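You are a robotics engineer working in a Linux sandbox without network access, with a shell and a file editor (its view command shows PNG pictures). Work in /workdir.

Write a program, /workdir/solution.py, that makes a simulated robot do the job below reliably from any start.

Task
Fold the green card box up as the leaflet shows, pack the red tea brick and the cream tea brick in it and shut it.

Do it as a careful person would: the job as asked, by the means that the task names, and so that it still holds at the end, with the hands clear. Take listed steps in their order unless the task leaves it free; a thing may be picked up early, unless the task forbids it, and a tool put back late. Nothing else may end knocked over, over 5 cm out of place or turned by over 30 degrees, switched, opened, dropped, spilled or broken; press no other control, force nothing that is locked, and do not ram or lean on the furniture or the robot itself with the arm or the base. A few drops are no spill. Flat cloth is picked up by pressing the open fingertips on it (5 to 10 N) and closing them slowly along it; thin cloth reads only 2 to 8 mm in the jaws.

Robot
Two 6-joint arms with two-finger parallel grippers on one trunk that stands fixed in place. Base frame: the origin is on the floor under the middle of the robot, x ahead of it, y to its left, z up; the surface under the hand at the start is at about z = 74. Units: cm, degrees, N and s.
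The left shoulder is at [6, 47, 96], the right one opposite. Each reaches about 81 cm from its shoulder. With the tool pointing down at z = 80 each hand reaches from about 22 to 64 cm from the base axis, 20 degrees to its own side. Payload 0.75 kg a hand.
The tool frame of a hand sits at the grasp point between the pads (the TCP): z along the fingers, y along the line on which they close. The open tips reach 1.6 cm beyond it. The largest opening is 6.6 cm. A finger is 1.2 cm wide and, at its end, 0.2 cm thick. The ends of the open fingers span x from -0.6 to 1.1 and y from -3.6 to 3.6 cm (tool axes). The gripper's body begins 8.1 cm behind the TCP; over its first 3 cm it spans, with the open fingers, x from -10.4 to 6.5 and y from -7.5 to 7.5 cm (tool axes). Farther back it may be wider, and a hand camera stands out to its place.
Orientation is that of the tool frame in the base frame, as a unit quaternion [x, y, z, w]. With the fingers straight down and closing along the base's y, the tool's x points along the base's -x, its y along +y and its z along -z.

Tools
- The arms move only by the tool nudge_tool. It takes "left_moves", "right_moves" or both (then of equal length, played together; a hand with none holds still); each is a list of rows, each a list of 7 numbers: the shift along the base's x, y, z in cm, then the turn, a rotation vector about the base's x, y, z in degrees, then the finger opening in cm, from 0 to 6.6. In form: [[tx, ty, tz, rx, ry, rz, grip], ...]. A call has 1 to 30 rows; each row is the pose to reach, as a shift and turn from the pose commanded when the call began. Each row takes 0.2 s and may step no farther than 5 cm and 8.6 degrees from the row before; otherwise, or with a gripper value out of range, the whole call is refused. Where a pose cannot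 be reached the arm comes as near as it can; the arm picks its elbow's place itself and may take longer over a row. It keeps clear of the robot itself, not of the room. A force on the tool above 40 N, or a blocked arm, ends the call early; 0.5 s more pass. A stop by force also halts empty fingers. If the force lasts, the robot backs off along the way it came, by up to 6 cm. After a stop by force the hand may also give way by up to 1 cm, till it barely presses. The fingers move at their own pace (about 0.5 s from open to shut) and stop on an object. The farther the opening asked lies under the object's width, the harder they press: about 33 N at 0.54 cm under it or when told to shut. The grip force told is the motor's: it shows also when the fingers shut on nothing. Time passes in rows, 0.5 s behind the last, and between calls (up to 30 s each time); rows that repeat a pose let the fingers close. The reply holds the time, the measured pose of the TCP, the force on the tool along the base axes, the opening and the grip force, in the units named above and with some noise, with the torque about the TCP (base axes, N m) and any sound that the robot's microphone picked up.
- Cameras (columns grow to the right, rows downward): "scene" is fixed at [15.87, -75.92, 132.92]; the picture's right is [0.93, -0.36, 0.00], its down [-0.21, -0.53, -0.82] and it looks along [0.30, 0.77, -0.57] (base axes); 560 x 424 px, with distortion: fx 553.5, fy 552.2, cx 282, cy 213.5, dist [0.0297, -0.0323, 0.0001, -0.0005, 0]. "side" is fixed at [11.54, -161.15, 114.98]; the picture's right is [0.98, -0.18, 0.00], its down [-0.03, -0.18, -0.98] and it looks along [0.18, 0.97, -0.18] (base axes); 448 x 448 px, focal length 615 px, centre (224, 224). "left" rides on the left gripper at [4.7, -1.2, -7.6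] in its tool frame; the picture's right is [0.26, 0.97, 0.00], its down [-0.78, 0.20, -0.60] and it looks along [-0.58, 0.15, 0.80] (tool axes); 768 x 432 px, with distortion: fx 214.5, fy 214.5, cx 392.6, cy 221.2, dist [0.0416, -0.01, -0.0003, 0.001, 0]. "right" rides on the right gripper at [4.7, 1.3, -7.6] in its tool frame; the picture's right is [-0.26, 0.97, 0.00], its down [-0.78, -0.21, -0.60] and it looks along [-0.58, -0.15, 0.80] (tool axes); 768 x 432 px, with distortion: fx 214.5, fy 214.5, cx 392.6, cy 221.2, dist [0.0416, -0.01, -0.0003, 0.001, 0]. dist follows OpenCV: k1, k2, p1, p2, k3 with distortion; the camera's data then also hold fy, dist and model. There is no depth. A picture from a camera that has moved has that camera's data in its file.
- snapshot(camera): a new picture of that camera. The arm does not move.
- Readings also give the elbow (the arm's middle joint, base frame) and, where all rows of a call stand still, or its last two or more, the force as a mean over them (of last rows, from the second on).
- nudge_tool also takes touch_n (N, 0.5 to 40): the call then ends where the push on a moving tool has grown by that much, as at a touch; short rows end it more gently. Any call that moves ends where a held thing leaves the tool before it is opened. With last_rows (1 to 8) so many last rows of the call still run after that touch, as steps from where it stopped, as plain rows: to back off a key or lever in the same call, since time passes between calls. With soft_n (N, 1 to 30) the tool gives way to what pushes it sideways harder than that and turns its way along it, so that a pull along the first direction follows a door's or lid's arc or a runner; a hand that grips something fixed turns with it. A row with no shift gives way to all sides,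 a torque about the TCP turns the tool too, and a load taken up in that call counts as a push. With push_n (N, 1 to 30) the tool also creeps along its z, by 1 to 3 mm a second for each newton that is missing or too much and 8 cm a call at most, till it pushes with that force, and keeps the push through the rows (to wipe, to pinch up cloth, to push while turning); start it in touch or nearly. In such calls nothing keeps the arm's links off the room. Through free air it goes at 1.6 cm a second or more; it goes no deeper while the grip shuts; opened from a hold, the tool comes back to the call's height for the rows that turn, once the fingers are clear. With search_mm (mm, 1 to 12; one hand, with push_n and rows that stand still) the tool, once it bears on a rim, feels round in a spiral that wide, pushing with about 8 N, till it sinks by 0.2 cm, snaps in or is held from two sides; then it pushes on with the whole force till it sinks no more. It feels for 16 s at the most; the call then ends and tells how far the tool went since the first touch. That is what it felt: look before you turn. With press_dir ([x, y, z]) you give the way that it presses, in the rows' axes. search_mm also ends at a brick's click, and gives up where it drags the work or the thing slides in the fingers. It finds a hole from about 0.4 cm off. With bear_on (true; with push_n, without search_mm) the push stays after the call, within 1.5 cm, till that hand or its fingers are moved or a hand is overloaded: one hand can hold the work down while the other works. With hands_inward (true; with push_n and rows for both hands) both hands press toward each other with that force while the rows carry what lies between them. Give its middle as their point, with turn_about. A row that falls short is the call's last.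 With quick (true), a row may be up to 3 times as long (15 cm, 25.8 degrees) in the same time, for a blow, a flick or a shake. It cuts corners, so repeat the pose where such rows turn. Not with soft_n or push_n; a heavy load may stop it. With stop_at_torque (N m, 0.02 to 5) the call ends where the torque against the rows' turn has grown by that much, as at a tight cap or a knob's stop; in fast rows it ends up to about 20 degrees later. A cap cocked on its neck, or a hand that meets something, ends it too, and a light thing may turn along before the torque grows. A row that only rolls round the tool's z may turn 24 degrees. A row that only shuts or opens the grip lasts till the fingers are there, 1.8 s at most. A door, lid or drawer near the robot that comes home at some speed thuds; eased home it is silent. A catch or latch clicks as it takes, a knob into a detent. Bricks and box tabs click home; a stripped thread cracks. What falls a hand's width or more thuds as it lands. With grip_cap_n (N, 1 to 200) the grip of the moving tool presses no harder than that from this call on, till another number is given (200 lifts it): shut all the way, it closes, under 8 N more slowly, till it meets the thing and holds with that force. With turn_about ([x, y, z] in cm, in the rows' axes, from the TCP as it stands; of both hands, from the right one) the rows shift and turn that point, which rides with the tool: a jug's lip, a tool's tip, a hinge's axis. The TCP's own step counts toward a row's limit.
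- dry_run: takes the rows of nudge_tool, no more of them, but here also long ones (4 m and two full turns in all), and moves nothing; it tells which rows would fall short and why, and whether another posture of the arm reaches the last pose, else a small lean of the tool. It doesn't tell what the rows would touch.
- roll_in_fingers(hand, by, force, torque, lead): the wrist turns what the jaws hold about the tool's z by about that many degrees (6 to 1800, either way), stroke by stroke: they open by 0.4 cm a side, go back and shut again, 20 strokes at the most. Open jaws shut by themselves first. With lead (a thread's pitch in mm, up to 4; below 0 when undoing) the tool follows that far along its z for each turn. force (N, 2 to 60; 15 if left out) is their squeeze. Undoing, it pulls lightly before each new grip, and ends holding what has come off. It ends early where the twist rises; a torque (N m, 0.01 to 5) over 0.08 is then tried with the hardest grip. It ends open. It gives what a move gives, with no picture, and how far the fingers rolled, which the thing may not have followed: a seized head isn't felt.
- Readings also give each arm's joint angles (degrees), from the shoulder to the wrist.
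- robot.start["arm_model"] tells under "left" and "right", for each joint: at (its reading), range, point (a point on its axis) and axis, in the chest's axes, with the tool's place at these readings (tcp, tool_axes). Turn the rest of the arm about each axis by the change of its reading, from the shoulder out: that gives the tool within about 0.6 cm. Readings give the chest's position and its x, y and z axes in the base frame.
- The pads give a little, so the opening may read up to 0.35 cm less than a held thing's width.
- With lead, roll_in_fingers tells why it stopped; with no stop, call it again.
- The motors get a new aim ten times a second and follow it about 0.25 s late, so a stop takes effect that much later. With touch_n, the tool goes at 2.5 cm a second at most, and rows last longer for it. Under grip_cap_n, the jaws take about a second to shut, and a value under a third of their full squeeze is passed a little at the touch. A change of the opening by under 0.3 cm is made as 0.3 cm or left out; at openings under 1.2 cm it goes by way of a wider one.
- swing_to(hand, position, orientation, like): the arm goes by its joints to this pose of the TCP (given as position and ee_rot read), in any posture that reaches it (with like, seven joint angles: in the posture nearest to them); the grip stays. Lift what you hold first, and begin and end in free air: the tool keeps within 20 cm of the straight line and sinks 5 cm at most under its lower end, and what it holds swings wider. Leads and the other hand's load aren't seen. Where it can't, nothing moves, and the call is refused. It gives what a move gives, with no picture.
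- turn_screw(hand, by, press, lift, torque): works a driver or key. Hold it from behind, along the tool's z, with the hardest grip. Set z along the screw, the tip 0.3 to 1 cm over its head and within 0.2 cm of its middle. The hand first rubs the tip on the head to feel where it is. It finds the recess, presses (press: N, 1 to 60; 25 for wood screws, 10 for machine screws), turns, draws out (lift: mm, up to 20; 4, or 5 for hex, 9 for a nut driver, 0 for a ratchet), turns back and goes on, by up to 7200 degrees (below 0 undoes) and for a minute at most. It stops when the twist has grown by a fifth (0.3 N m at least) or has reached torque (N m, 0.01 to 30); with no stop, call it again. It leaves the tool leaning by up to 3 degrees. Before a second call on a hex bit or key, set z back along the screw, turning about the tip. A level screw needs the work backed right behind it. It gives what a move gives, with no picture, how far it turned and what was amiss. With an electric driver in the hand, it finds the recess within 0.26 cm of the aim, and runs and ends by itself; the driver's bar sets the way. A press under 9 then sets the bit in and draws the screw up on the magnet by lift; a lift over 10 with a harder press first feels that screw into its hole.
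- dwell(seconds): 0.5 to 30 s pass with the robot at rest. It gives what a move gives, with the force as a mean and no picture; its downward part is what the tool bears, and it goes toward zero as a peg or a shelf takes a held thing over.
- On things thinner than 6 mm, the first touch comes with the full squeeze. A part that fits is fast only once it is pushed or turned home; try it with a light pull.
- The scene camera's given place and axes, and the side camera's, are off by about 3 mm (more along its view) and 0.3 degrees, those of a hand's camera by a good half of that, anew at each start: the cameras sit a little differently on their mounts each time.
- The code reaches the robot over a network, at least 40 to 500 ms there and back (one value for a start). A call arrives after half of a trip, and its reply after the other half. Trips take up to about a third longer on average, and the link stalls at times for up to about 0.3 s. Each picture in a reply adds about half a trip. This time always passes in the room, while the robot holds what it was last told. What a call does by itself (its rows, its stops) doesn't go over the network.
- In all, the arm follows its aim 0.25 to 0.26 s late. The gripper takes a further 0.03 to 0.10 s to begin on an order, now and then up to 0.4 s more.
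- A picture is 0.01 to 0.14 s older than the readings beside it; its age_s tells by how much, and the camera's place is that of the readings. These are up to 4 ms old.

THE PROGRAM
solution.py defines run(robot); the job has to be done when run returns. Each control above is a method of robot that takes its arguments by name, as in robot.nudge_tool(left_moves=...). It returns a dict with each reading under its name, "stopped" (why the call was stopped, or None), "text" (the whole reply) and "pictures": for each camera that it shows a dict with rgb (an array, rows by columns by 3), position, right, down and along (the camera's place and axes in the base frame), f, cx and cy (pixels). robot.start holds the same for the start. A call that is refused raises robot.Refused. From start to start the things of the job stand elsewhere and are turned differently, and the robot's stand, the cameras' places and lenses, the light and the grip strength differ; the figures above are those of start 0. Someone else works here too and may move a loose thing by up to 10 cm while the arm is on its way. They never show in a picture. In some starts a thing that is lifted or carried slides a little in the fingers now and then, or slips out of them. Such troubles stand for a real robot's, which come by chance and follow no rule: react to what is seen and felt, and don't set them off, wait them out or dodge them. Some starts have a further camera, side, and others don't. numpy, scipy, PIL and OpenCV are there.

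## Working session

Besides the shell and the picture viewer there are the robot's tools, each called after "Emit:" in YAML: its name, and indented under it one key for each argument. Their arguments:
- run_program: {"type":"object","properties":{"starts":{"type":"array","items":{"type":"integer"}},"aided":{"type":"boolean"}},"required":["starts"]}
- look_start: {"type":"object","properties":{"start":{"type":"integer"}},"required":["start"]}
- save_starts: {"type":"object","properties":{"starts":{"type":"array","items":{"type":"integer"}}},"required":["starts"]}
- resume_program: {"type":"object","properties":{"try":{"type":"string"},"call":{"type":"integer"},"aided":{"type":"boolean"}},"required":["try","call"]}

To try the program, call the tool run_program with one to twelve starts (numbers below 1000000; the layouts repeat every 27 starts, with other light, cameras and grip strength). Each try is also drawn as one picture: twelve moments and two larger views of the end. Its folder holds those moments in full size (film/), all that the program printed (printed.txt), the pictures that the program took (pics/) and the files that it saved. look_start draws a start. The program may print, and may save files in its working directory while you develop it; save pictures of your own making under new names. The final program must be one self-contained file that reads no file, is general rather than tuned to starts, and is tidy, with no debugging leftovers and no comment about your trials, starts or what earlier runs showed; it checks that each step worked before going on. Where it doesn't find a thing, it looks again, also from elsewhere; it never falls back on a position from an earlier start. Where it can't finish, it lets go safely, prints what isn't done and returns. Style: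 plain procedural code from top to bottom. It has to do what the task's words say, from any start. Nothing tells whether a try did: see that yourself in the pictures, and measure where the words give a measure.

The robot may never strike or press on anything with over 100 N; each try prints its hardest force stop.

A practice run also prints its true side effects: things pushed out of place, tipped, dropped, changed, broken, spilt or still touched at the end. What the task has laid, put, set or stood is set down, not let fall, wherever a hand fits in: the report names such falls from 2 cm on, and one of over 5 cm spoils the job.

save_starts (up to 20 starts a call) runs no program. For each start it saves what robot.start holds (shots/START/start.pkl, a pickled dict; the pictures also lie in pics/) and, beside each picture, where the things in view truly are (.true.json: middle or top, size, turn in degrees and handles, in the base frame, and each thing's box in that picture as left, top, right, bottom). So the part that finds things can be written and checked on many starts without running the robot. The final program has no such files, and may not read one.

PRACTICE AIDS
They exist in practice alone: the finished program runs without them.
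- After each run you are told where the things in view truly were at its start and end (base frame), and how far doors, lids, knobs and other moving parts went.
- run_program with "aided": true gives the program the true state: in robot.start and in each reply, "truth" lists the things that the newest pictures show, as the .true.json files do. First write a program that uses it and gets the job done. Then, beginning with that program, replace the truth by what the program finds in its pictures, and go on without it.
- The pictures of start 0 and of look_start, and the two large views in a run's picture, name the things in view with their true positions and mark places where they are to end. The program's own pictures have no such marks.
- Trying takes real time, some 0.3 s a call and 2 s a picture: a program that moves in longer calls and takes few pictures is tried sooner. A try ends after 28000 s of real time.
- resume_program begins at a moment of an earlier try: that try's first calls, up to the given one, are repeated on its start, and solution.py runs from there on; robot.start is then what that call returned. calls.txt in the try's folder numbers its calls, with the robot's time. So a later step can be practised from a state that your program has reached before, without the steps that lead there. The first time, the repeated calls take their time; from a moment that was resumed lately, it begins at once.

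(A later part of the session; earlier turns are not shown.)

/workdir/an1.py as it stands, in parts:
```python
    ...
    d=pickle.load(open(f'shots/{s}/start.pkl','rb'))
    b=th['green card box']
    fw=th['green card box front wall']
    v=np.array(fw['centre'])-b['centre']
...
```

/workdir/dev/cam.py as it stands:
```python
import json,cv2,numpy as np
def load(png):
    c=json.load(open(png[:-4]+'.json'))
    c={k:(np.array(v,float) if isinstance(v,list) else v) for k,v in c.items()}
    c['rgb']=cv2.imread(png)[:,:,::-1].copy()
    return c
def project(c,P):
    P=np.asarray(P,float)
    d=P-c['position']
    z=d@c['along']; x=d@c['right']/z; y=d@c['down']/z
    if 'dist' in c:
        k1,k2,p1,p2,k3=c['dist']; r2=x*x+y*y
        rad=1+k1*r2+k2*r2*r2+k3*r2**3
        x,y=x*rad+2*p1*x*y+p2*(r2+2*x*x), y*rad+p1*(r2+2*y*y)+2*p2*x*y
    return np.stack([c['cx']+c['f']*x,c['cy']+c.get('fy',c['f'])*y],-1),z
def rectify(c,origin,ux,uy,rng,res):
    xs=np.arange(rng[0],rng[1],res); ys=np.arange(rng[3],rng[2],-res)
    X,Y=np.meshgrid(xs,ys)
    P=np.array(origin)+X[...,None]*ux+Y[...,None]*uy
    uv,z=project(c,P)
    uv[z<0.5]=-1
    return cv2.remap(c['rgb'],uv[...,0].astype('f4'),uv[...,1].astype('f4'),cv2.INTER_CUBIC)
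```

View /workdir/v.png

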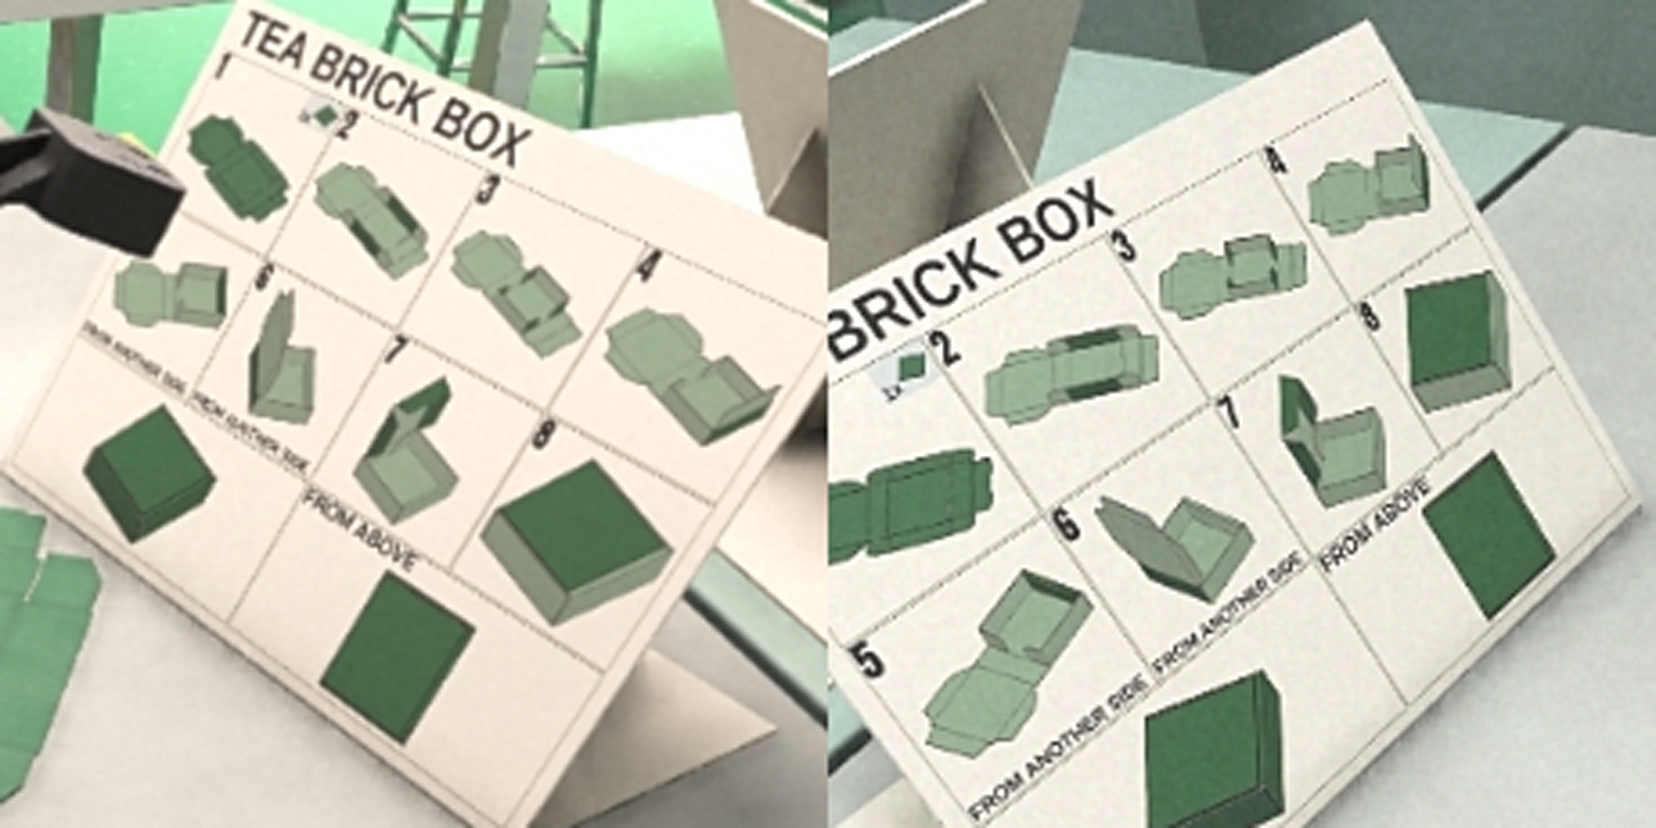

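View /workdir/v2.png

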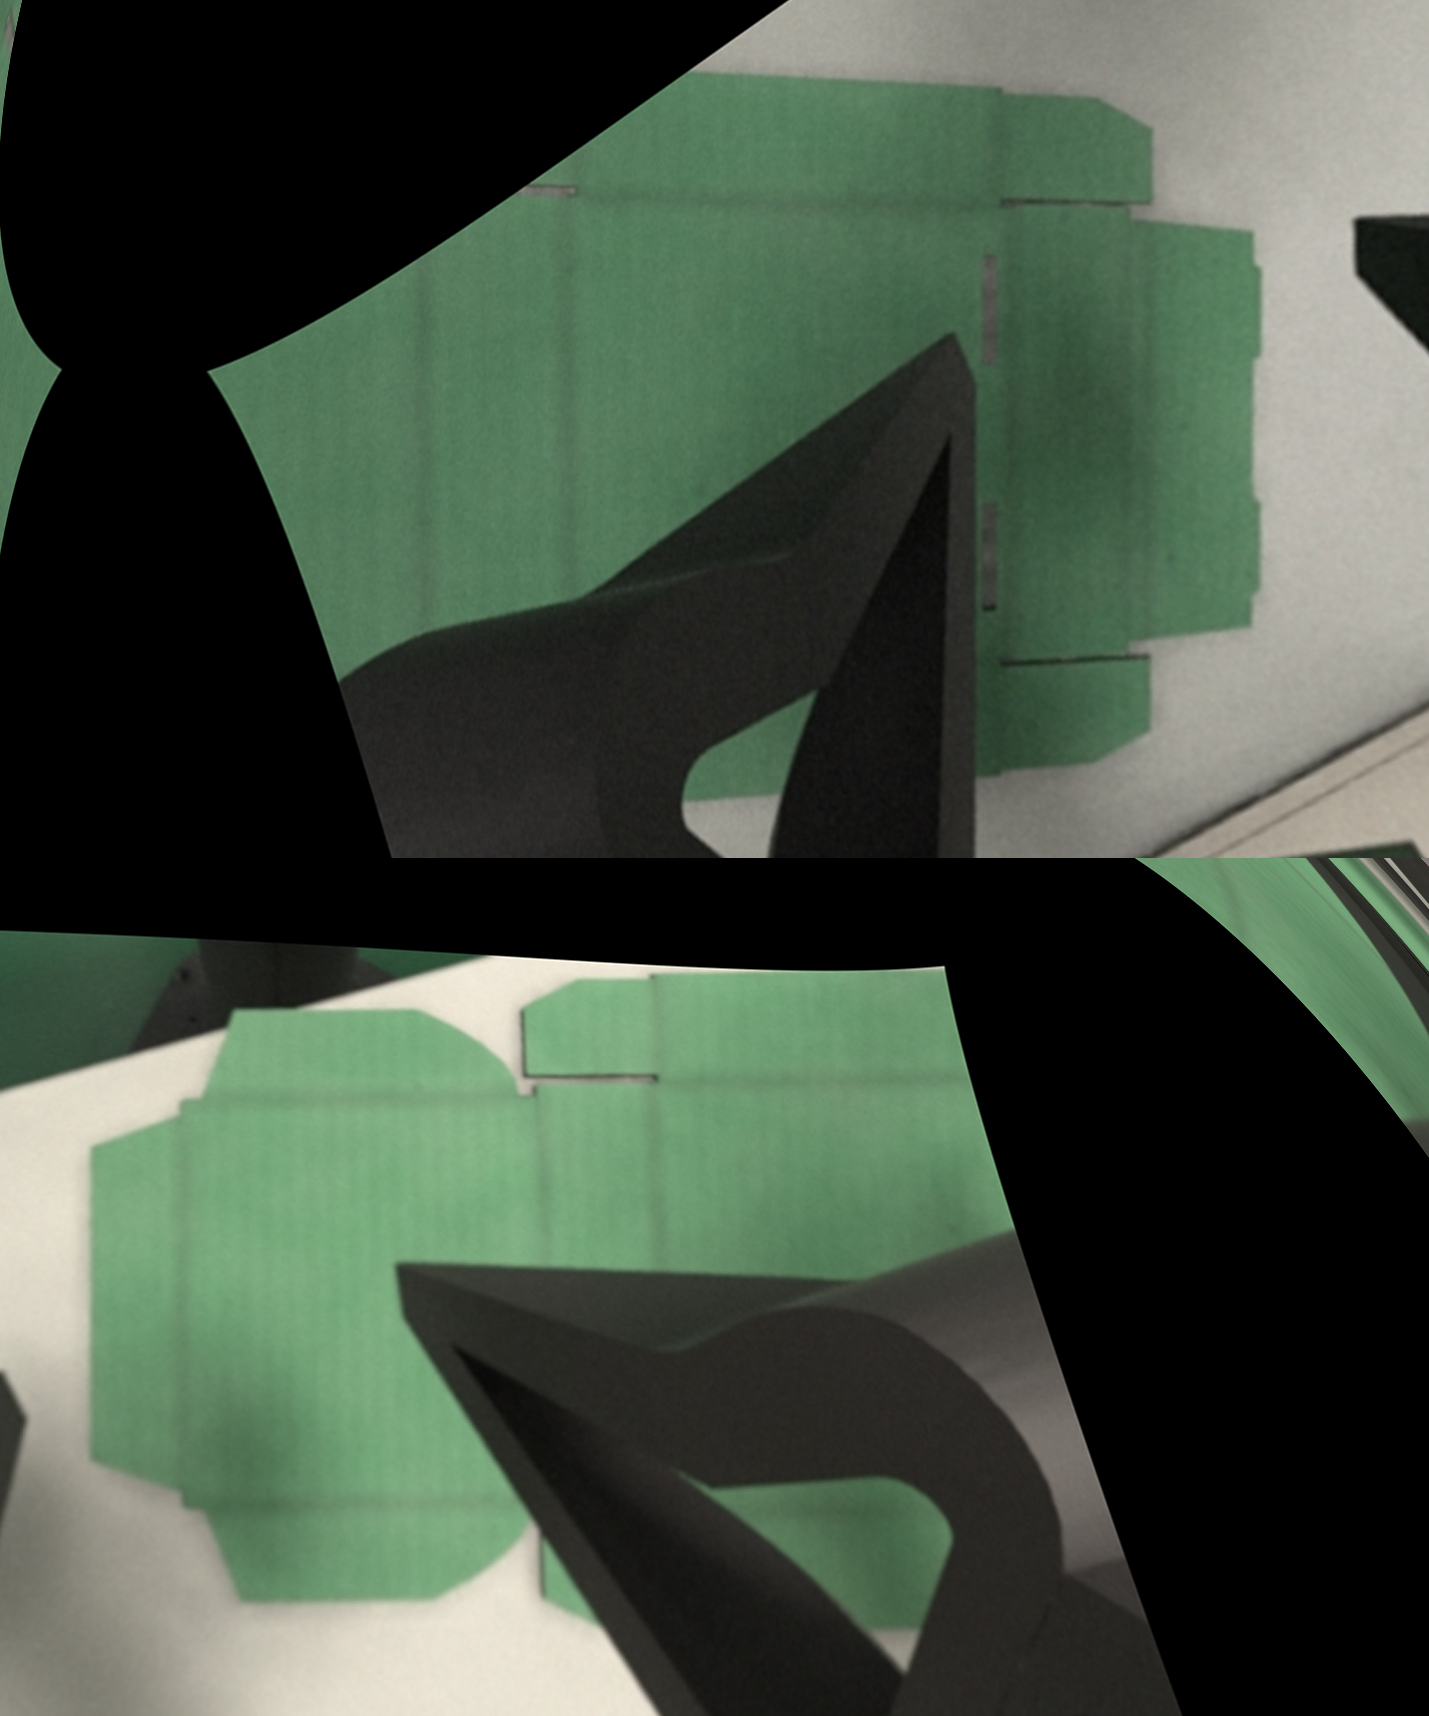

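```bash
cd /workdir; cat > dev/geom.py <<'E'
import sys; sys.path.insert(0,'/workdir/dev')
from cam import *
import collections,pickle
acc=collections.defaultdict(list)
poses={}
for s in range(27):
    th={}
    for c in ['scene','left','right','side']:
        t=json.load(open(f'/workdir/shots/{s}/pics/000_{c}.true.json'))
        for x in t['things']: th[x['name']]=x
    b=np.array(th['green card box']['centre'])
    mid=[n for n in ['front wall','back wall','wall top','inner wall','lid','lid flap'] if 'green card box '+n in th]
    P=np.array([th['green card box '+n]['centre'][:2] for n in mid]+[b[:2]])
    u=np.linalg.svd(P-P.mean(0))[2][0]
    if u@(np.array(th['green card box front wall']['centre'])-b)[:2]<0: u=-u
    v=np.array([-u[1],u[0]])
    poses[s]=(b[0],b[1],np.arctan2(u[1],u[0]))
    for n,x in th.items():
        for k in ['centre','pivot','top']:
            if k in x and 'box' in n:
                d=np.array(x[k][:2])-b[:2]; acc[n,k].append([d@u,d@v,x[k][2]])
        for h in x.get('handles',[]):
            d=np.array(h[:2])-b[:2]; acc[n,'handle'].append([d@u,d@v,h[2]])
for k in sorted(acc): print(k,np.round(np.mean(acc[k],0),2),np.round(np.std(acc[k],0),2),len(acc[k]))
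pickle.dump(poses,open('/workdir/dev/poses.pkl','wb'))
res=0.04
ims=[]
for s,(x,y,t) in poses.items():
    c=load(f'/workdir/shots/{s}/pics/000_scene.png')
    ux=np.array([np.cos(t),np.sin(t),0]); uy=np.array([-np.sin(t),np.cos(t),0])
    ims.append(rectify(c,[x,y,74.2],ux,uy,[-30,20,-15,15],res))
def gr(im):
    im=im.astype('f4'); return np.clip((im[...,1]-0.5*(im[...,0]+im[...,2]))/(im[...,1]+5)/0.22,0,1)
good=[0,1,2,3,5,9,10,14,16,18,20,22,23,24,25,17]
ref=np.median([gr(ims[s]) for s in good],0).astype('f4')
for it in range(2):
    al=[]
    for s in good:
        W=np.eye(2,3,dtype='f4')
        m=cv2.dilate((ref>0.5).astype('u1'),np.ones((31,31),'u1'))
        cc,W=cv2.findTransformECC(ref*m,gr(ims[s])*m,W,cv2.MOTION_EUCLIDEAN,(3,50,1e-5),None,9)
        al.append(cv2.warpAffine(ims[s],W,ims[s].shape[1::-1],flags=cv2.INTER_CUBIC|cv2.WARP_INVERSE_MAP))
        if it: print(s,round(cc,3),np.round(W[:,2]*res,2),round(np.degrees(W[1,0]),2))
    al+= [a[::-1] for a in al]
    ref=np.median([gr(a) for a in al],0).astype('f4')
M=np.median(al,0).astype('u1')
np.save('/workdir/dev/blank.npy',M)
M=cv2.resize(M,None,fx=1.4,fy=1.4,interpolation=cv2.INTER_CUBIC)[:,:,::-1].copy()
k=1.4/res
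for x in range(-30,20,2):
    cv2.line(M,(int((x+30)*k),0),(int((x+30)*k),12),(0,0,255),1); cv2.putText(M,str(x),(int((x+30)*k),26),0,0.5,(0,0,255),1)
for y in range(-14,15,2):
    cv2.line(M,(0,int((15-y)*k)),(12,int((15-y)*k)),(0,0,255),1); cv2.putText(M,str(y),(14,int((15-y)*k)),0,0.5,(0,0,255),1)
cv2.imwrite('/workdir/v.png',M)
cs,_=cv2.findContours((ref>0.5).astype('u1'),cv2.RETR_LIST,cv2.CHAIN_APPROX_NONE)
c=max(cs,key=len); a=cv2.approxPolyDP(c,2,True)[:,0]
print([(round(p[0]*res-30,2),round(15-p[1]*res,2)) for p in a.tolist() if 15-p[1]*res>0])
E
python3 dev/geom.py
```

```text
('box leaflet', 'centre') [ 4.63 19.33 87.3 ] [14.97 20.51  0.  ] 4
('green card box', 'centre') [ 0.   0.  74.1] [0. 0. 0.] 27
('green card box back wall', 'centre') [-8.98 -0.   74.1 ] [0.03 0.03 0.  ] 26
('green card box back wall', 'pivot') [-6.90e+00 -1.00e-02  7.41e+01] [0.04 0.05 0.  ] 26
('green card box front wall', 'centre') [ 8.98e+00 -1.00e-02  7.41e+01] [0.04 0.04 0.  ] 27
('green card box front wall', 'pivot') [ 6.93 -0.   74.1 ] [0.03 0.04 0.  ] 27
('green card box inner wall', 'centre') [13.73 -0.   74.1 ] [0.04 0.03 0.  ] 22
('green card box inner wall', 'handle') [ 1.492e+01 -1.000e-02  7.410e+01] [0.04 0.05 0.  ] 22
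('green card box inner wall', 'pivot') [11.7 -0.  74.1] [0.04 0.04 0.  ] 22
('green card box inside', 'top') [-0.17 -0.   74.3 ] [0.04 0.05 0.  ] 27
('green card box left back ear', 'centre') [-8.9  -9.68 74.1 ] [0.04 0.03 0.  ] 23
('green card box left back ear', 'handle') [-10.63  -8.86  74.1 ] [0.04 0.04 0.  ] 23
('green card box left back ear', 'pivot') [-6.57 -9.77 74.1 ] [0.05 0.03 0.  ] 23
('green card box left front ear', 'centre') [ 9.14 -9.7  74.1 ] [0.05 0.04 0.  ] 24
('green card box left front ear', 'handle') [11.09 -8.85 74.1 ] [0.04 0.05 0.  ] 24
('green card box left front ear', 'pivot') [ 6.57 -9.78 74.1 ] [0.03 0.04 0.  ] 24
('green card box left lid wing', 'centre') [-17.68  -8.72  74.1 ] [0.04 0.04 0.  ] 17
('green card box left lid wing', 'handle') [-18.59  -9.7   74.1 ] [0.04 0.04 0.  ] 17
('green card box left lid wing', 'pivot') [-17.43  -7.2   74.1 ] [0.04 0.04 0.  ] 17
('green card box left side', 'centre') [-0.   -9.73 74.1 ] [0.04 0.04 0.  ] 27
('green card box left side', 'pivot') [ 1.00e-02 -7.65e+00  7.41e+01] [0.04 0.04 0.  ] 27
('green card box lid', 'centre') [-17.42  -0.    74.1 ] [0.04 0.04 0.  ] 24
('green card box lid', 'pivot') [-11.01   0.    74.1 ] [0.04 0.03 0.  ] 24
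('green card box lid flap', 'centre') [-2.542e+01 -1.000e-02  7.410e+01] [0.05 0.03 0.  ] 11
('green card box lid flap', 'handle') [-26.3  -0.   74.1] [0.04 0.04 0.  ] 11
('green card box lid flap', 'pivot') [-2.38e+01  1.00e-02  7.41e+01] [0.03 0.04 0.  ] 11
('green card box right back ear', 'centre') [-8.9   9.68 74.1 ] [0.03 0.04 0.  ] 25
('green card box right back ear', 'handle') [-10.61   9.28  74.1 ] [0.04 0.05 0.  ] 25
('green card box right back ear', 'pivot') [-6.56  9.78 74.1 ] [0.03 0.05 0.  ] 25
('green card box right front ear', 'centre') [ 9.14  9.69 74.1 ] [0.04 0.05 0.  ] 22
('green card box right front ear', 'handle') [11.09  9.27 74.1 ] [0.04 0.05 0.  ] 22
('green card box right front ear', 'pivot') [ 6.56  9.78 74.1 ] [0.03 0.05 0.  ] 22
('green card box right lid wing', 'centre') [-17.67   8.72  74.1 ] [0.04 0.05 0.  ] 19
('green card box right lid wing', 'handle') [-18.57   9.7   74.1 ] [0.03 0.05 0.  ] 19
('green card box right lid wing', 'pivot') [-17.44   7.2   74.1 ] [0.03 0.04 0.  ] 19
('green card box right side', 'centre') [1.00e-02 9.71e+00 7.41e+01] [0.03 0.04 0.  ] 24
('green card box right side', 'pivot') [1.00e-02 7.65e+00 7.41e+01] [0.04 0.05 0.  ] 24
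('green card box wall top', 'centre') [ 1.137e+01 -1.000e-02  7.410e+01] [0.04 0.04 0.  ] 27
('green card box wall top', 'pivot') [ 1.102e+01 -1.000e-02  7.410e+01] [0.04 0.05 0.  ] 27
0 0.989 [0.33 0.  ] 0.44
1 0.987 [ 0.08 -0.88] 0.11
2 0.955 [-0.54  0.11] 0.29
3 0.991 [0.15 0.3 ] 0.08
5 0.995 [-0.54 -0.55] -0.11
9 0.998 [0.24 0.38] -0.11
10 0.991 [-0.28  0.31] 0.12
14 0.997 [ 0.18 -0.37] -0.0
16 0.996 [-0.36 -0.17] 0.43
18 0.958 [-0.41 -0.17] 0.33
20 0.998 [-0.4  -0.16] 0.01
22 0.996 [0.41 0.08] -0.04
23 0.971 [0.29 1.01] -0.3
24 0.995 [ 0.34 -0.44] 0.02
25 0.984 [ 0.26 -0.54] -0.0
17 0.994 [-0.14  0.08] -0.1
[(-26.92, 5.52), (15.8, 1.72), (15.88, 2.36), (16.12, 2.92), (16.16, 5.24), (16.08, 5.72), (15.84, 6.16), (15.76, 6.96), (15.52, 7.16), (12.04, 7.4), (11.52, 7.56), (11.4, 7.8), (11.92, 8.04), (12.12, 8.44), (12.08, 10.44), (11.8, 10.8), (10.36, 11.52), (9.2, 11.68), (7.24, 11.64), (6.4, 11.84), (-5.88, 11.84), (-6.84, 11.64), (-9.32, 11.6), (-10.96, 10.8), (-11.28, 10.48), (-11.36, 8.12), (-10.88, 7.84), (-11.0, 7.56), (-11.24, 7.4), (-11.48, 7.6), (-11.64, 8.08), (-12.0, 8.56), (-12.64, 9.16), (-13.8, 9.96), (-15.08, 10.56), (-21.44, 10.56), (-21.8, 10.4), (-23.04, 7.48), (-23.64, 7.28), (-24.08, 6.64), (-26.36, 5.84)]
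```

View /workdir/v.png

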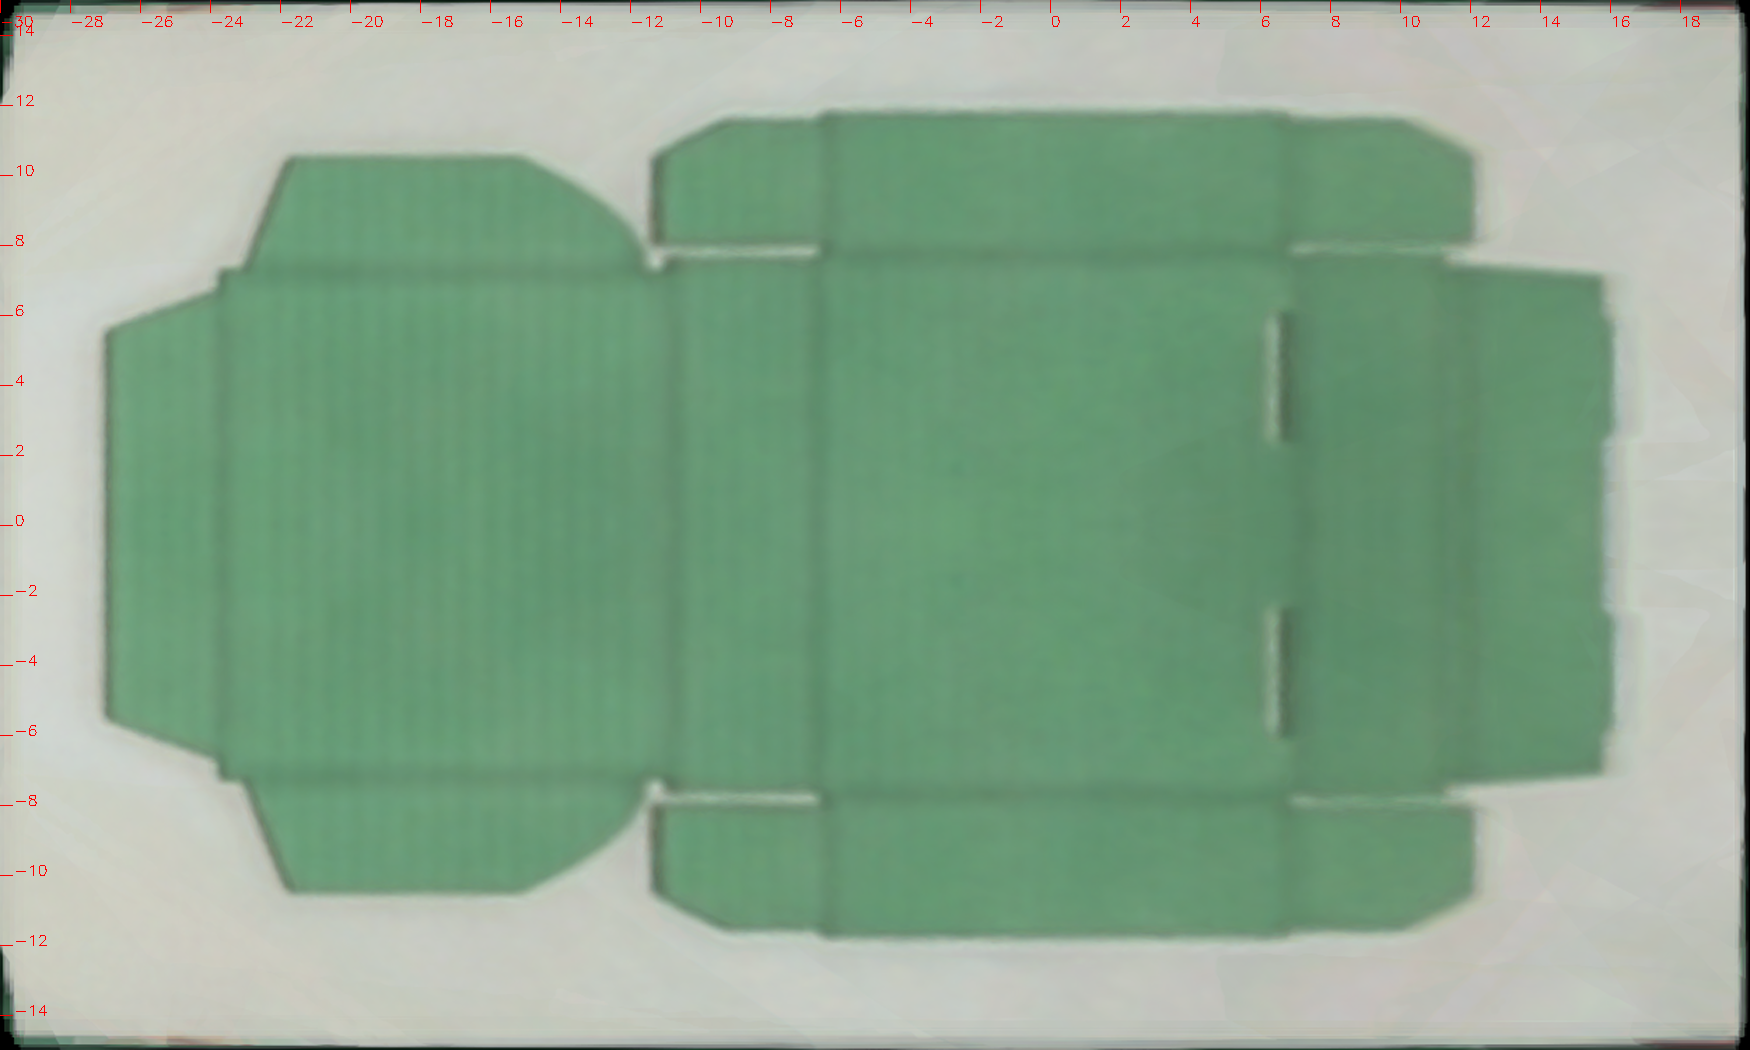

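```bash
cd /workdir; pip list 2>/dev/null | head -30; which gcc g++ cc; cat > dev/maps.py <<'E'
import sys; sys.path.insert(0,'/workdir/dev')
from cam import *
ims=[]
res=0.4
for s in range(27):
    c=load(f'/workdir/shots/{s}/pics/000_scene.png')
    im=rectify(c,[0,0,74],np.array([0,-1.,0]),np.array([1.,0,0]),[-55,55,5,95],res)[:,:,::-1].copy()
    def px(x,y): return (int((-y+55)/res),int((95-x)/res))
    for y in (47,-47): cv2.circle(im,px(6,y),int(59.8/res),(0,255,255),1)
    for x in (20,40,60,80): cv2.drawMarker(im,px(x,0),(0,0,255),0,6)
    cv2.putText(im,str(s),(5,20),0,0.7,(255,0,255),2)
    ims.append(im)
    for cam in ['scene','left','right','side']:
        for x in json.load(open(f'/workdir/shots/{s}/pics/000_{cam}.true.json'))['things']:
            if 'leaflet' in x['name']: print(s,x)
ims+=[ims[0]*0]*3
cv2.imwrite('/workdir/v.png',np.vstack([np.hstack(ims[i*6:i*6+6]) for i in range(5)]))
E
python3 dev/maps.py
```

```text
11 {'name': 'box leaflet', 'centre': [74.9, -5.9, 87.3], 'size': [42.0, 19.3, 26.5], 'yaw': -103.0, 'tilt': 0, 'foot_top_z': [74.0, 100.5], 'box': [33, 79, 219, 300]}
11 {'name': 'box leaflet', 'centre': [74.9, -5.9, 87.3], 'size': [42.0, 19.3, 26.5], 'yaw': -103.0, 'tilt': 0, 'foot_top_z': [74.0, 100.5]}
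11 {'name': 'box leaflet', 'centre': [74.9, -5.9, 87.3], 'size': [42.0, 19.3, 26.5], 'yaw': -103.0, 'tilt': 0, 'foot_top_z': [74.0, 100.5], 'box': [439, 239, 664, 464]}
11 {'name': 'box leaflet', 'centre': [74.9, -5.9, 87.3], 'size': [42.0, 19.3, 26.5], 'yaw': -103.0, 'tilt': 0, 'foot_top_z': [74.0, 100.5], 'box': [238, 128, 407, 274]}
12 {'name': 'box leaflet', 'centre': [61.9, 37.9, 87.3], 'size': [42.0, 19.3, 26.5], 'yaw': -62.0, 'tilt': 0, 'foot_top_z': [74.0, 100.5], 'box': [310, 229, 570, 429]}
12 {'name': 'box leaflet', 'centre': [61.9, 37.9, 87.3], 'size': [42.0, 19.3, 26.5], 'yaw': -62.0, 'tilt': 0, 'foot_top_z': [74.0, 100.5], 'box': [246, 136, 649, 459]}
12 {'name': 'box leaflet', 'centre': [61.9, 37.9, 87.3], 'size': [42.0, 19.3, 26.5], 'yaw': -62.0, 'tilt': 0, 'foot_top_z': [74.0, 100.5], 'box': [560, 95, 813, 289]}
12 {'name': 'box leaflet', 'centre': [61.9, 37.9, 87.3], 'size': [42.0, 19.3, 26.5], 'yaw': -62.0, 'tilt': 0, 'foot_top_z': [74.0, 100.5], 'box': [310, 99, 448, 293]}
17 {'name': 'box leaflet', 'centre': [55.4, 44.2, 87.3], 'size': [42.0, 19.3, 26.5], 'yaw': -47.0, 'tilt': 0, 'foot_top_z': [74.0, 100.5], 'box': [-3, 110, 218, 326]}
17 {'name': 'box leaflet', 'centre': [55.4, 44.2, 87.3], 'size': [42.0, 19.3, 26.5], 'yaw': -47.0, 'tilt': 0, 'foot_top_z': [74.0, 100.5], 'box': [344, 101, 780, 391]}
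17 {'name': 'box leaflet', 'centre': [55.4, 44.2, 87.3], 'size': [42.0, 19.3, 26.5], 'yaw': -47.0, 'tilt': 0, 'foot_top_z': [74.0, 100.5], 'box': [588, 69, 812, 302]}
17 {'name': 'box leaflet', 'centre': [55.4, 44.2, 87.3], 'size': [42.0, 19.3, 26.5], 'yaw': -47.0, 'tilt': 0, 'foot_top_z': [74.0, 100.5], 'box': [269, 108, 448, 285]}
21 {'name': 'box leaflet', 'centre': [56.5, 48.4, 87.3], 'size': [42.0, 19.3, 26.5], 'yaw': -50.0, 'tilt': 0, 'foot_top_z': [74.0, 100.5], 'box': [294, 102, 417, 239]}
21 {'name': 'box leaflet', 'centre': [56.5, 48.4, 87.3], 'size': [42.0, 19.3, 26.5], 'yaw': -50.0, 'tilt': 0, 'foot_top_z': [74.0, 100.5], 'box': [287, 86, 624, 371]}
21 {'name': 'box leaflet', 'centre': [56.5, 48.4, 87.3], 'size': [42.0, 19.3, 26.5], 'yaw': -50.0, 'tilt': 0, 'foot_top_z': [74.0, 100.5], 'box': [611, 113, 813, 285]}
21 {'name': 'box leaflet', 'centre': [56.5, 48.4, 87.3], 'size': [42.0, 19.3, 26.5], 'yaw': -50.0, 'tilt': 0, 'foot_top_z': [74.0, 100.5], 'box': [288, 98, 448, 273]}which: no gcc in (/usr/local/sbin:/usr/local/bin:/usr/sbin:/usr/bin:/sbin:/bin)
which: no g++ in (/usr/local/sbin:/usr/local/bin:/usr/sbin:/usr/bin:/sbin:/bin)
which: no cc in (/usr/local/sbin:/usr/local/bin:/usr/sbin:/usr/bin:/sbin:/bin)
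```

View /workdir/v.png

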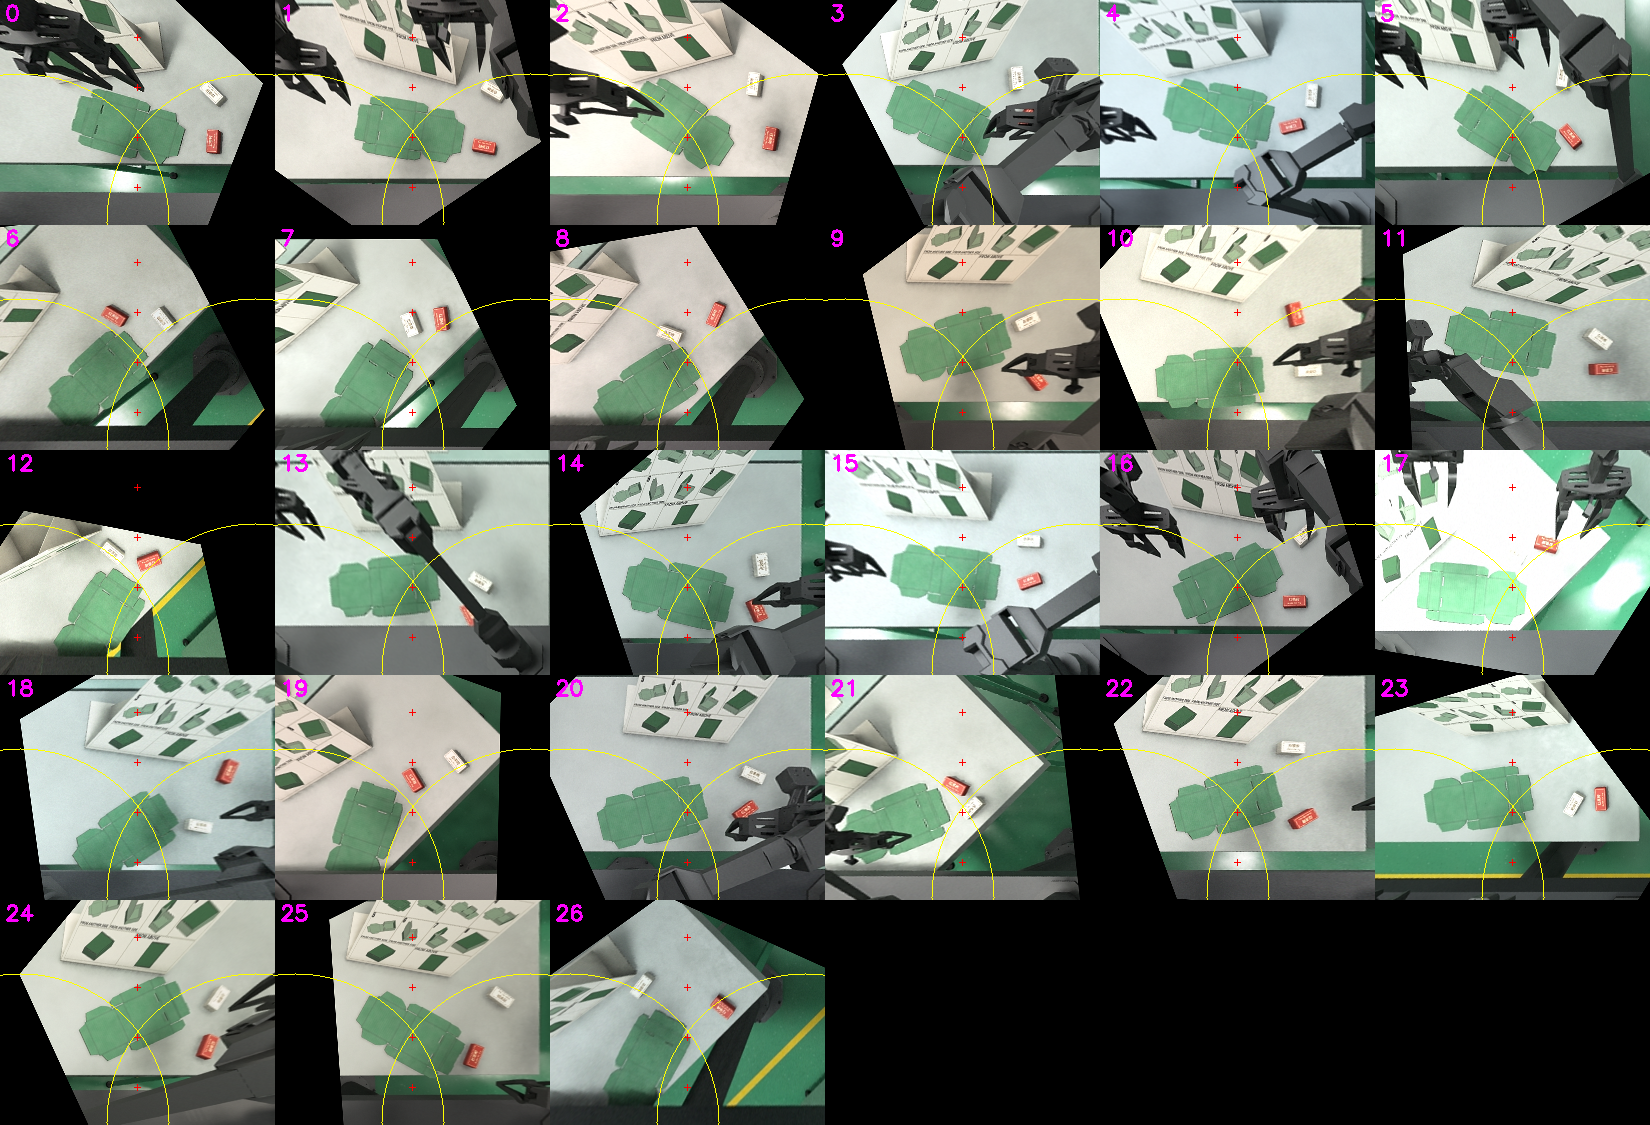

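```bash
cd /workdir; cat > dev/lib.py <<'E'
import numpy as np, pickle, json
from scipy.spatial.transform import Rotation as R
TABLE=74.0
SH={'left':np.array([6,47,96.]),'right':np.array([6,-47,96.])}
def unit(v):
    v=np.asarray(v,float); return v/np.linalg.norm(v)
def rot(axis,deg): return R.from_rotvec(unit(axis)*np.radians(deg)).as_matrix()
def rvec(M): return np.degrees(R.from_matrix(M).as_rotvec())
def frame(z,y):
    z=unit(z); y=np.asarray(y,float); y=unit(y-z*(y@z)); return np.column_stack([np.cross(y,z),y,z])
def lean(az,tilt,roll=0):
    """fingers point toward azimuth az, tilt from straight down; roll 0: jaws level, camera underneath"""
    return rot([0,0,1],az)@rot([0,1,0],-tilt)@np.diag([-1.,1,-1])@rot([0,0,1],roll)
def ik(hand,p,M):
    """margins: returns q (j1,j2,elbow,j5,j6,j7) or None"""
    w=np.asarray(p)-20*M[:,2]-SH[hand]
    r=np.hypot(w[0],w[1]); d=np.hypot(r,w[2]); L1,L2=30.59,30.0
    if d>L1+L2: return None
    az=np.arctan2(w[1],w[0])
    a=np.arctan2(w[2],r)+np.arccos((L1*L1+d*d-L2*L2)/(2*L1*d))
    e=np.array([L1*np.cos(a),L1*np.sin(a)])
    pitch=np.arctan2(w[2]-e[1],r-e[0])
    q2=90-np.degrees(a)-11.31; q4=90-np.degrees(pitch)-q2
    F=rot([0,0,1],np.degrees(az))@rot([0,1,0],-np.degrees(pitch))
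    N=F.T@np.column_stack([M[:,2],M[:,1],-M[:,0]])
    # N = Rx(q5) Ry(q6) Rx(q7)
    q6=np.arccos(np.clip(N[0,0],-1,1)); q5=np.arctan2(N[1,0],-N[2,0]); q7=np.arctan2(N[0,1],N[0,2])
    return np.array([np.degrees(az),q2,q4,np.degrees(q5),np.degrees(q6),np.degrees(q7)])

class Bot:
    def __init__(s,robot,log=True):
        s.rb=robot; s.r=robot.start; s.log=[]
        s.cmd={h:(np.array(s.r[h+'_position']),R.from_quat(s.r[h+'_ee_rot']).as_matrix()) for h in SH}
        s.g={h:6.6 for h in SH}; s.n=0
    def pos(s,h): return np.array(s.r[h+'_position'])
    def ori(s,h): return R.from_quat(s.r[h+'_ee_rot']).as_matrix()
    def F(s,h): return np.array(s.r[h+'_ft_force'])
    def play(s,paths,speed=2.5,turn=7,hold=0,say=True,**kw):
        """paths: hand -> list of (p,M,g) way points, same count for both hands"""
        K=len(next(iter(paths.values())))
        seq={h:[] for h in paths}; cur={h:(s.cmd[h][0],s.cmd[h][1],s.g[h]) for h in paths}
        for k in range(K):
            n=1; nx={}
            for h in paths:
                p,M,g=paths[h][k]
                p=cur[h][0] if p is None else np.array(p,float); M=cur[h][1] if M is None else M; g=cur[h][2] if g is None else g
                nx[h]=(p,M,g)
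                n=max(n,int(np.ceil(np.linalg.norm(p-cur[h][0])/speed)),int(np.ceil(np.linalg.norm(rvec(M@cur[h][1].T))/turn)))
            for h in paths:
                (p0,M0,g0),(p1,M1,g1)=cur[h],nx[h]
                rv=np.radians(rvec(M1@M0.T))
                for i in range(1,n+1):
                    f=i/n; seq[h].append((p0+(p1-p0)*f,R.from_rotvec(rv*f).as_matrix()@M0,g0+(g1-g0)*f))
            cur=nx
        for h in paths: seq[h]+=[seq[h][-1]]*hold
        N=len(next(iter(seq.values())))
        for a in range(0,N,30):
            args={}
            for h in paths:
                p0,M0=s.cmd[h]
                args[h+'_moves']=[[float(x) for x in list(p-p0)+list(rvec(M@M0.T))+[np.clip(g,0,6.6)]] for p,M,g in seq[h][a:a+30]]
            s.r=s.rb.nudge_tool(**args,**kw); s.n+=1
            notes=[l for l in s.r['text'].split('\n') if not l.startswith(('left_','right_','time_s','chest','left joints','right joints'))]
            short=any('out of reach' in l for l in notes)
            for h in paths:
                p,M,g=seq[h][a:a+30][-1]; s.g[h]=g
                s.cmd[h]=(s.pos(h),s.ori(h)) if (s.r['stopped'] or short) else (p,M)
                if say: print(f"#{s.n} {h[0]} aim {np.round(p,2)} off {np.round(s.pos(h)-p,2)} rot {np.round(rvec(s.ori(h)@M.T),1)} F {s.F(h)} g {s.r[h+'_grip_width']} {s.r[h+'_finger_force']}",s.r['stopped'] or '',' | '.join(notes))
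            s.log.append(('move',s.n,{h:seq[h][a:a+30][-1] for h in paths},{k:v for k,v in s.r.items() if k!='pictures'}))
            if s.r['stopped']: break
        return s.r
    def go(s,h,p=None,M=None,g=None,**kw): return s.play({h:[(p,M,g)]},**kw)
    def by(s,h,d,**kw): return s.go(h,s.cmd[h][0]+np.array(d,float),**kw)
    def snap(s,cam,tag=''):
        r=s.rb.snapshot(camera=cam); s.n+=1
        s.log.append(('snap',s.n,cam,tag,r['pictures'][cam],r.get('truth'),{k:v for k,v in s.r.items() if k!='pictures'}))
        s.truth=r.get('truth'); return r['pictures'][cam]
    def save(s): pickle.dump(s.log,open('log.pkl','wb'))
def tstate(truth):
    th={x['name'].replace('green card box','').strip():x for x in truth}
    return th
def boxpose(truth):
    th=tstate(truth); b=th['']; c=np.array(b['centre'])
    for n,sg in [('front wall',(1,0)),('back wall',(-1,0)),('right side',(0,1)),('left side',(0,-1))]:
        if n in th:
            d=np.array(th[n]['pivot'])-c; a0=np.degrees(np.arctan2(d[1],d[0])-np.arctan2(sg[1],sg[0])); break
    a=b['yaw']+90; a+=180*np.round((a0-a)/180)
    return c,(a+180)%360-180
def angles(truth):
    th=tstate(truth)
    return ' '.join([f"box {th['']['centre']} {th['']['yaw']} t{th['']['tilt']}" if '' in th else '']+[f"{''.join(w[0] for w in n.split())}={x['now']:.0f}" for n,x in sorted(th.items()) if 'now' in x])
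E
python3 - <<'E'
import sys; sys.path.insert(0,'/workdir/dev')
from lib import *
print(ik('left',[33.3, 11.74, 97.66],R.from_quat([0.002, 1.0, 0.008, -0.006]).as_matrix()))
print(ik('left',[40.04, 16.37, 87.95],R.from_quat([-0.001, 0.965, 0.006, -0.262]).as_matrix()),[35.0, 43.8, 0.0, 62.4, 16.5, 99.5, 34.0])
print(ik('right',[40.6, -31.46, 101.76],R.from_quat([-0.001, 1.0, -0.004, -0.009]).as_matrix()))
E
cat > solution.py <<'E'
import sys; sys.path.insert(0,'/workdir/dev')
from lib import *
def run(robot):
    b=Bot(robot)
    b.go('right',[42,-22,90],lean(0,0))
    for g in (6.6,4.4,2.2,0):
        b.go('right',g=g,hold=3); b.snap('right',f'g{g}')
    b.go('right',[40,-5,84],lean(60,20,0),g=6.6)
    # left camera looks toward -y
    b.go('left',[40,12,90],lean(-90,40),g=6.6)
    b.snap('left'); b.snap('scene')
    b.go('right',[40,-5,84],lean(90,20,0),g=0,hold=2)
    b.snap('left')
    b.go('right',[40,-5,84],lean(90,20,90),g=0,hold=2)
    b.snap('left')
    b.go('right',[40,-5,84],lean(90,20,150),g=3,hold=2)
    b.snap('left'); b.snap('scene')
    b.save()
E
```

```text
[-5.22600590e+01  1.88689445e+01  8.03143842e+01  1.98850587e-02
  8.19623777e+01 -5.20338535e+01]
[-34.9424081   43.66758883  62.49905791 -16.52552933  99.44257128
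 -34.06037896] [35.0, 43.8, 0.0, 62.4, 16.5, 99.5, 34.0]
[2.41847065e+01 4.90555322e+00 9.20191499e+01 3.26495318e-03
 8.42038511e+01 2.40697533e+01]
```

Emit:
run_program:
  starts: [0]

```text
start 0: the program ran to its end; ended at 25 s after 20 calls; force stops 0; side effects: none; picture: runs/005_start0/film.png
truly, at the start (base frame, cm): green card box middle [45.2, 8.4, 74.1], turned 165.0 degrees; tea brick middle [38.1, -31.0, 74.8], turned -2.0 degrees; green card box inside top [45.1, 8.3, 74.3], turned 165.0 degrees; tea brick middle [57.0, -30.6, 74.8], turned 46.0 degrees; green card box right side middle [35.8, 11.0, 74.1], turned to 0.0 degrees (shut 90.0, open 0.0); green card box right front ear middle [38.3, 19.8, 74.1], turned to -0.0 degrees (shut 90.0, open 0.0); green card box right back ear middle [33.5, 2.4, 74.1], turned to 0.0 degrees (shut 90.0, open 0.0); green card box front wall middle [47.6, 17.1, 74.1], turned to -0.0 degrees (shut 90.0, open 0.0); green card box back wall middle [42.8, -0.2, 74.1], turned to -0.0 degrees (shut 90.0, open 0.0); green card box wall top middle [48.2, 19.4, 74.1], turned to -0.0 degrees (shut 90.0, open 0.0); green card box inner wall middle [48.8, 21.7, 74.1], turned to 0.0 degrees (shut 90.0, open 0.0); green card box right lid wing middle [32.1, -6.3, 74.1], turned to 0.0 degrees (shut 90.0, open 0.0); green card box lid middle [40.6, -8.4, 74.1], turned to 0.0 degrees (shut 90.0, open 0.0); green card box left side middle [54.6, 5.8, 74.1], turned to 0.0 degrees (shut 90.0, open 0.0); green card box lid flap middle [38.5, -16.1, 74.1], turned to 0.0 degrees (shut 90.0, open 0.0); green card box left front ear middle [57.0, 14.7, 74.1], turned to -0.0 degrees (shut 90.0, open 0.0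)
truly, at the end (base frame, cm): green card box middle [45.2, 8.4, 74.1], turned 165.0 degrees; tea brick middle [38.1, -31.0, 74.8], turned -2.0 degrees; green card box inside top [45.1, 8.3, 74.3], turned 165.0 degrees; tea brick middle [57.0, -30.6, 74.8], turned 46.0 degrees; green card box lid middle [40.6, -8.4, 74.1], turned to 0.0 degrees (shut 90.0, open 0.0); green card box back wall middle [42.8, -0.2, 74.1], turned to -0.0 degrees (shut 90.0, open 0.0); green card box right lid wing middle [32.1, -6.3, 74.1], turned to 0.0 degrees (shut 90.0, open 0.0); green card box left lid wing middle [48.9, -10.9, 74.1], turned to 0.0 degrees (shut 90.0, open 0.0); green card box lid flap middle [38.5, -16.1, 74.1], turned to 0.0 degrees (shut 90.0, open 0.0); green card box right back ear middle [33.5, 2.4, 74.1], turned to 0.0 degrees (shut 90.0, open 0.0); green card box right side middle [35.8, 11.0, 74.1], turned to 0.0 degrees (shut 90.0, open 0.0); green card box left back ear middle [52.2, -2.7, 74.1], turned to 0.0 degrees (shut 90.0, open 0.0); green card box right front ear middle [38.3, 19.8, 74.1], turned to -0.0 degrees (shut 90.0, open 0.0); green card box front wall middle [47.6, 17.1, 74.1], turned to -0.0 degrees (shut 90.0, open 0.0); green card box wall top middle [48.2, 19.4, 74.1], turned to -0.0 degrees (shut 90.0, open 0.0); green card box inner wall middle [48.8, 21.7, 74.1], turned to 0.0 degrees (shut 90.0, open 0.0)
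truly, parts that move: green card box right side turns from 90 (shut) to 0 (open) degrees: 0 at the start, 0 to 0 on the way, 0 at the end; green card box right front ear turns from 90 (shut) to 0 (open) degrees: -0 at the start, -0 to -0 on the way, -0 at the end; green card box right back ear turns from 90 (shut) to 0 (open) degrees: 0 at the start, 0 to 0 on the way, 0 at the end; green card box front wall turns from 90 (shut) to 0 (open) degrees: -0 at the start, -0 to -0 on the way, -0 at the end; green card box back wall turns from 90 (shut) to 0 (open) degrees: -0 at the start, -0 to -0 on the way, -0 at the end; green card box wall top turns from 90 (shut) to 0 (open) degrees: -0 at the start, -0 to -0 on the way, -0 at the end; green card box inner wall turns from 90 (shut) to 0 (open) degrees: 0 at the start, 0 to 0 on the way, 0 at the end; green card box right lid wing turns from 90 (shut) to 0 (open) degrees: 0 at the start, 0 to 0 on the way, 0 at the end
#1 r aim [ 42. -22.  90.] off [-0.23 -0.53 -0.1 ] rot [-0.3  0.2 -0. ] F [-3.9 -3.3 -1.1] g 6.59 0.0  
#2 r aim [ 42. -22.  90.] off [-0.19 -0.49 -0.13] rot [-0.3  0.1 -0. ] F [-1.8 -1.7 -1. ] g 6.59 0.1  
#4 r aim [ 42. -22.  90.] off [-0.14 -0.53 -0.09] rot [-0.5 -0.1 -0.1] F [-3.2 -2.9  0.6] g 4.4 0.0  
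#6 r aim [ 42. -22.  90.] off [-0.15 -0.52 -0.06] rot [-0.5  0.1 -0.1] F [-2.7 -2.1 -0.2] g 2.21 0.0  
#8 r aim [ 42. -22.  90.] off [-0.15 -0.37 -0.07] rot [-0.2  0.1 -0.3] F [-0.8 -0.8  0.6] g 0.0 25.9  
#10 r aim [40. -5. 84.] off [-0.16 -0.7  -0.31] rot [-0.3  0.9 -0.4] F [-2.8 -4.   0.9] g 6.59 0.2  
#11 l aim [40. 12. 90.] off [-0.35  0.17  0.24] rot [-0.1  1.6 -0.6] F [-3.1  0.5  0.4] g 6.59 0.0  
#14 r aim [40. -5. 84.] off [-0.63 -0.28 -0.33] rot [-0.1  1.3  0.3] F [-3.3 -3.3 -0.1] g 0.0 24.9  
#16 r aim [40. -5. 84.] off [-0.02 -0.44 -0.35] rot [-0.7 -0.3 -0.2] F [-0.4 -1.   0.9] g 0.0 24.1  
#18 r aim [40. -5. 84.] off [-0.06 -0.57 -0.36] rot [-1.9 -0.1 -0.2] F [-2.6 -3.1  0.4] g 3.01 0.1
```

```bash
cd /workdir; python3 - <<'E'
import pickle,cv2,numpy as np
L=[x for x in pickle.load(open('runs/005_start0/log.pkl','rb')) if x[0]=='snap']
im=[x[4]['rgb'][:,:,::-1] for x in L if x[2]!='scene']
cv2.imwrite('v.png',np.vstack([np.hstack([im[0],im[2]]),np.hstack([im[3],im[4][::-1,::-1]]),np.hstack([im[5][::-1,::-1],im[6][::-1,::-1]])]))
sc=[x[4]['rgb'][:,:,::-1] for x in L if x[2]=='scene']
cv2.imwrite('v2.png',cv2.resize(np.hstack([s[0:300,100:450] for s in sc]),None,fx=2.2,fy=2.2,interpolation=cv2.INTER_CUBIC))
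E
```

```text
(no output)
```

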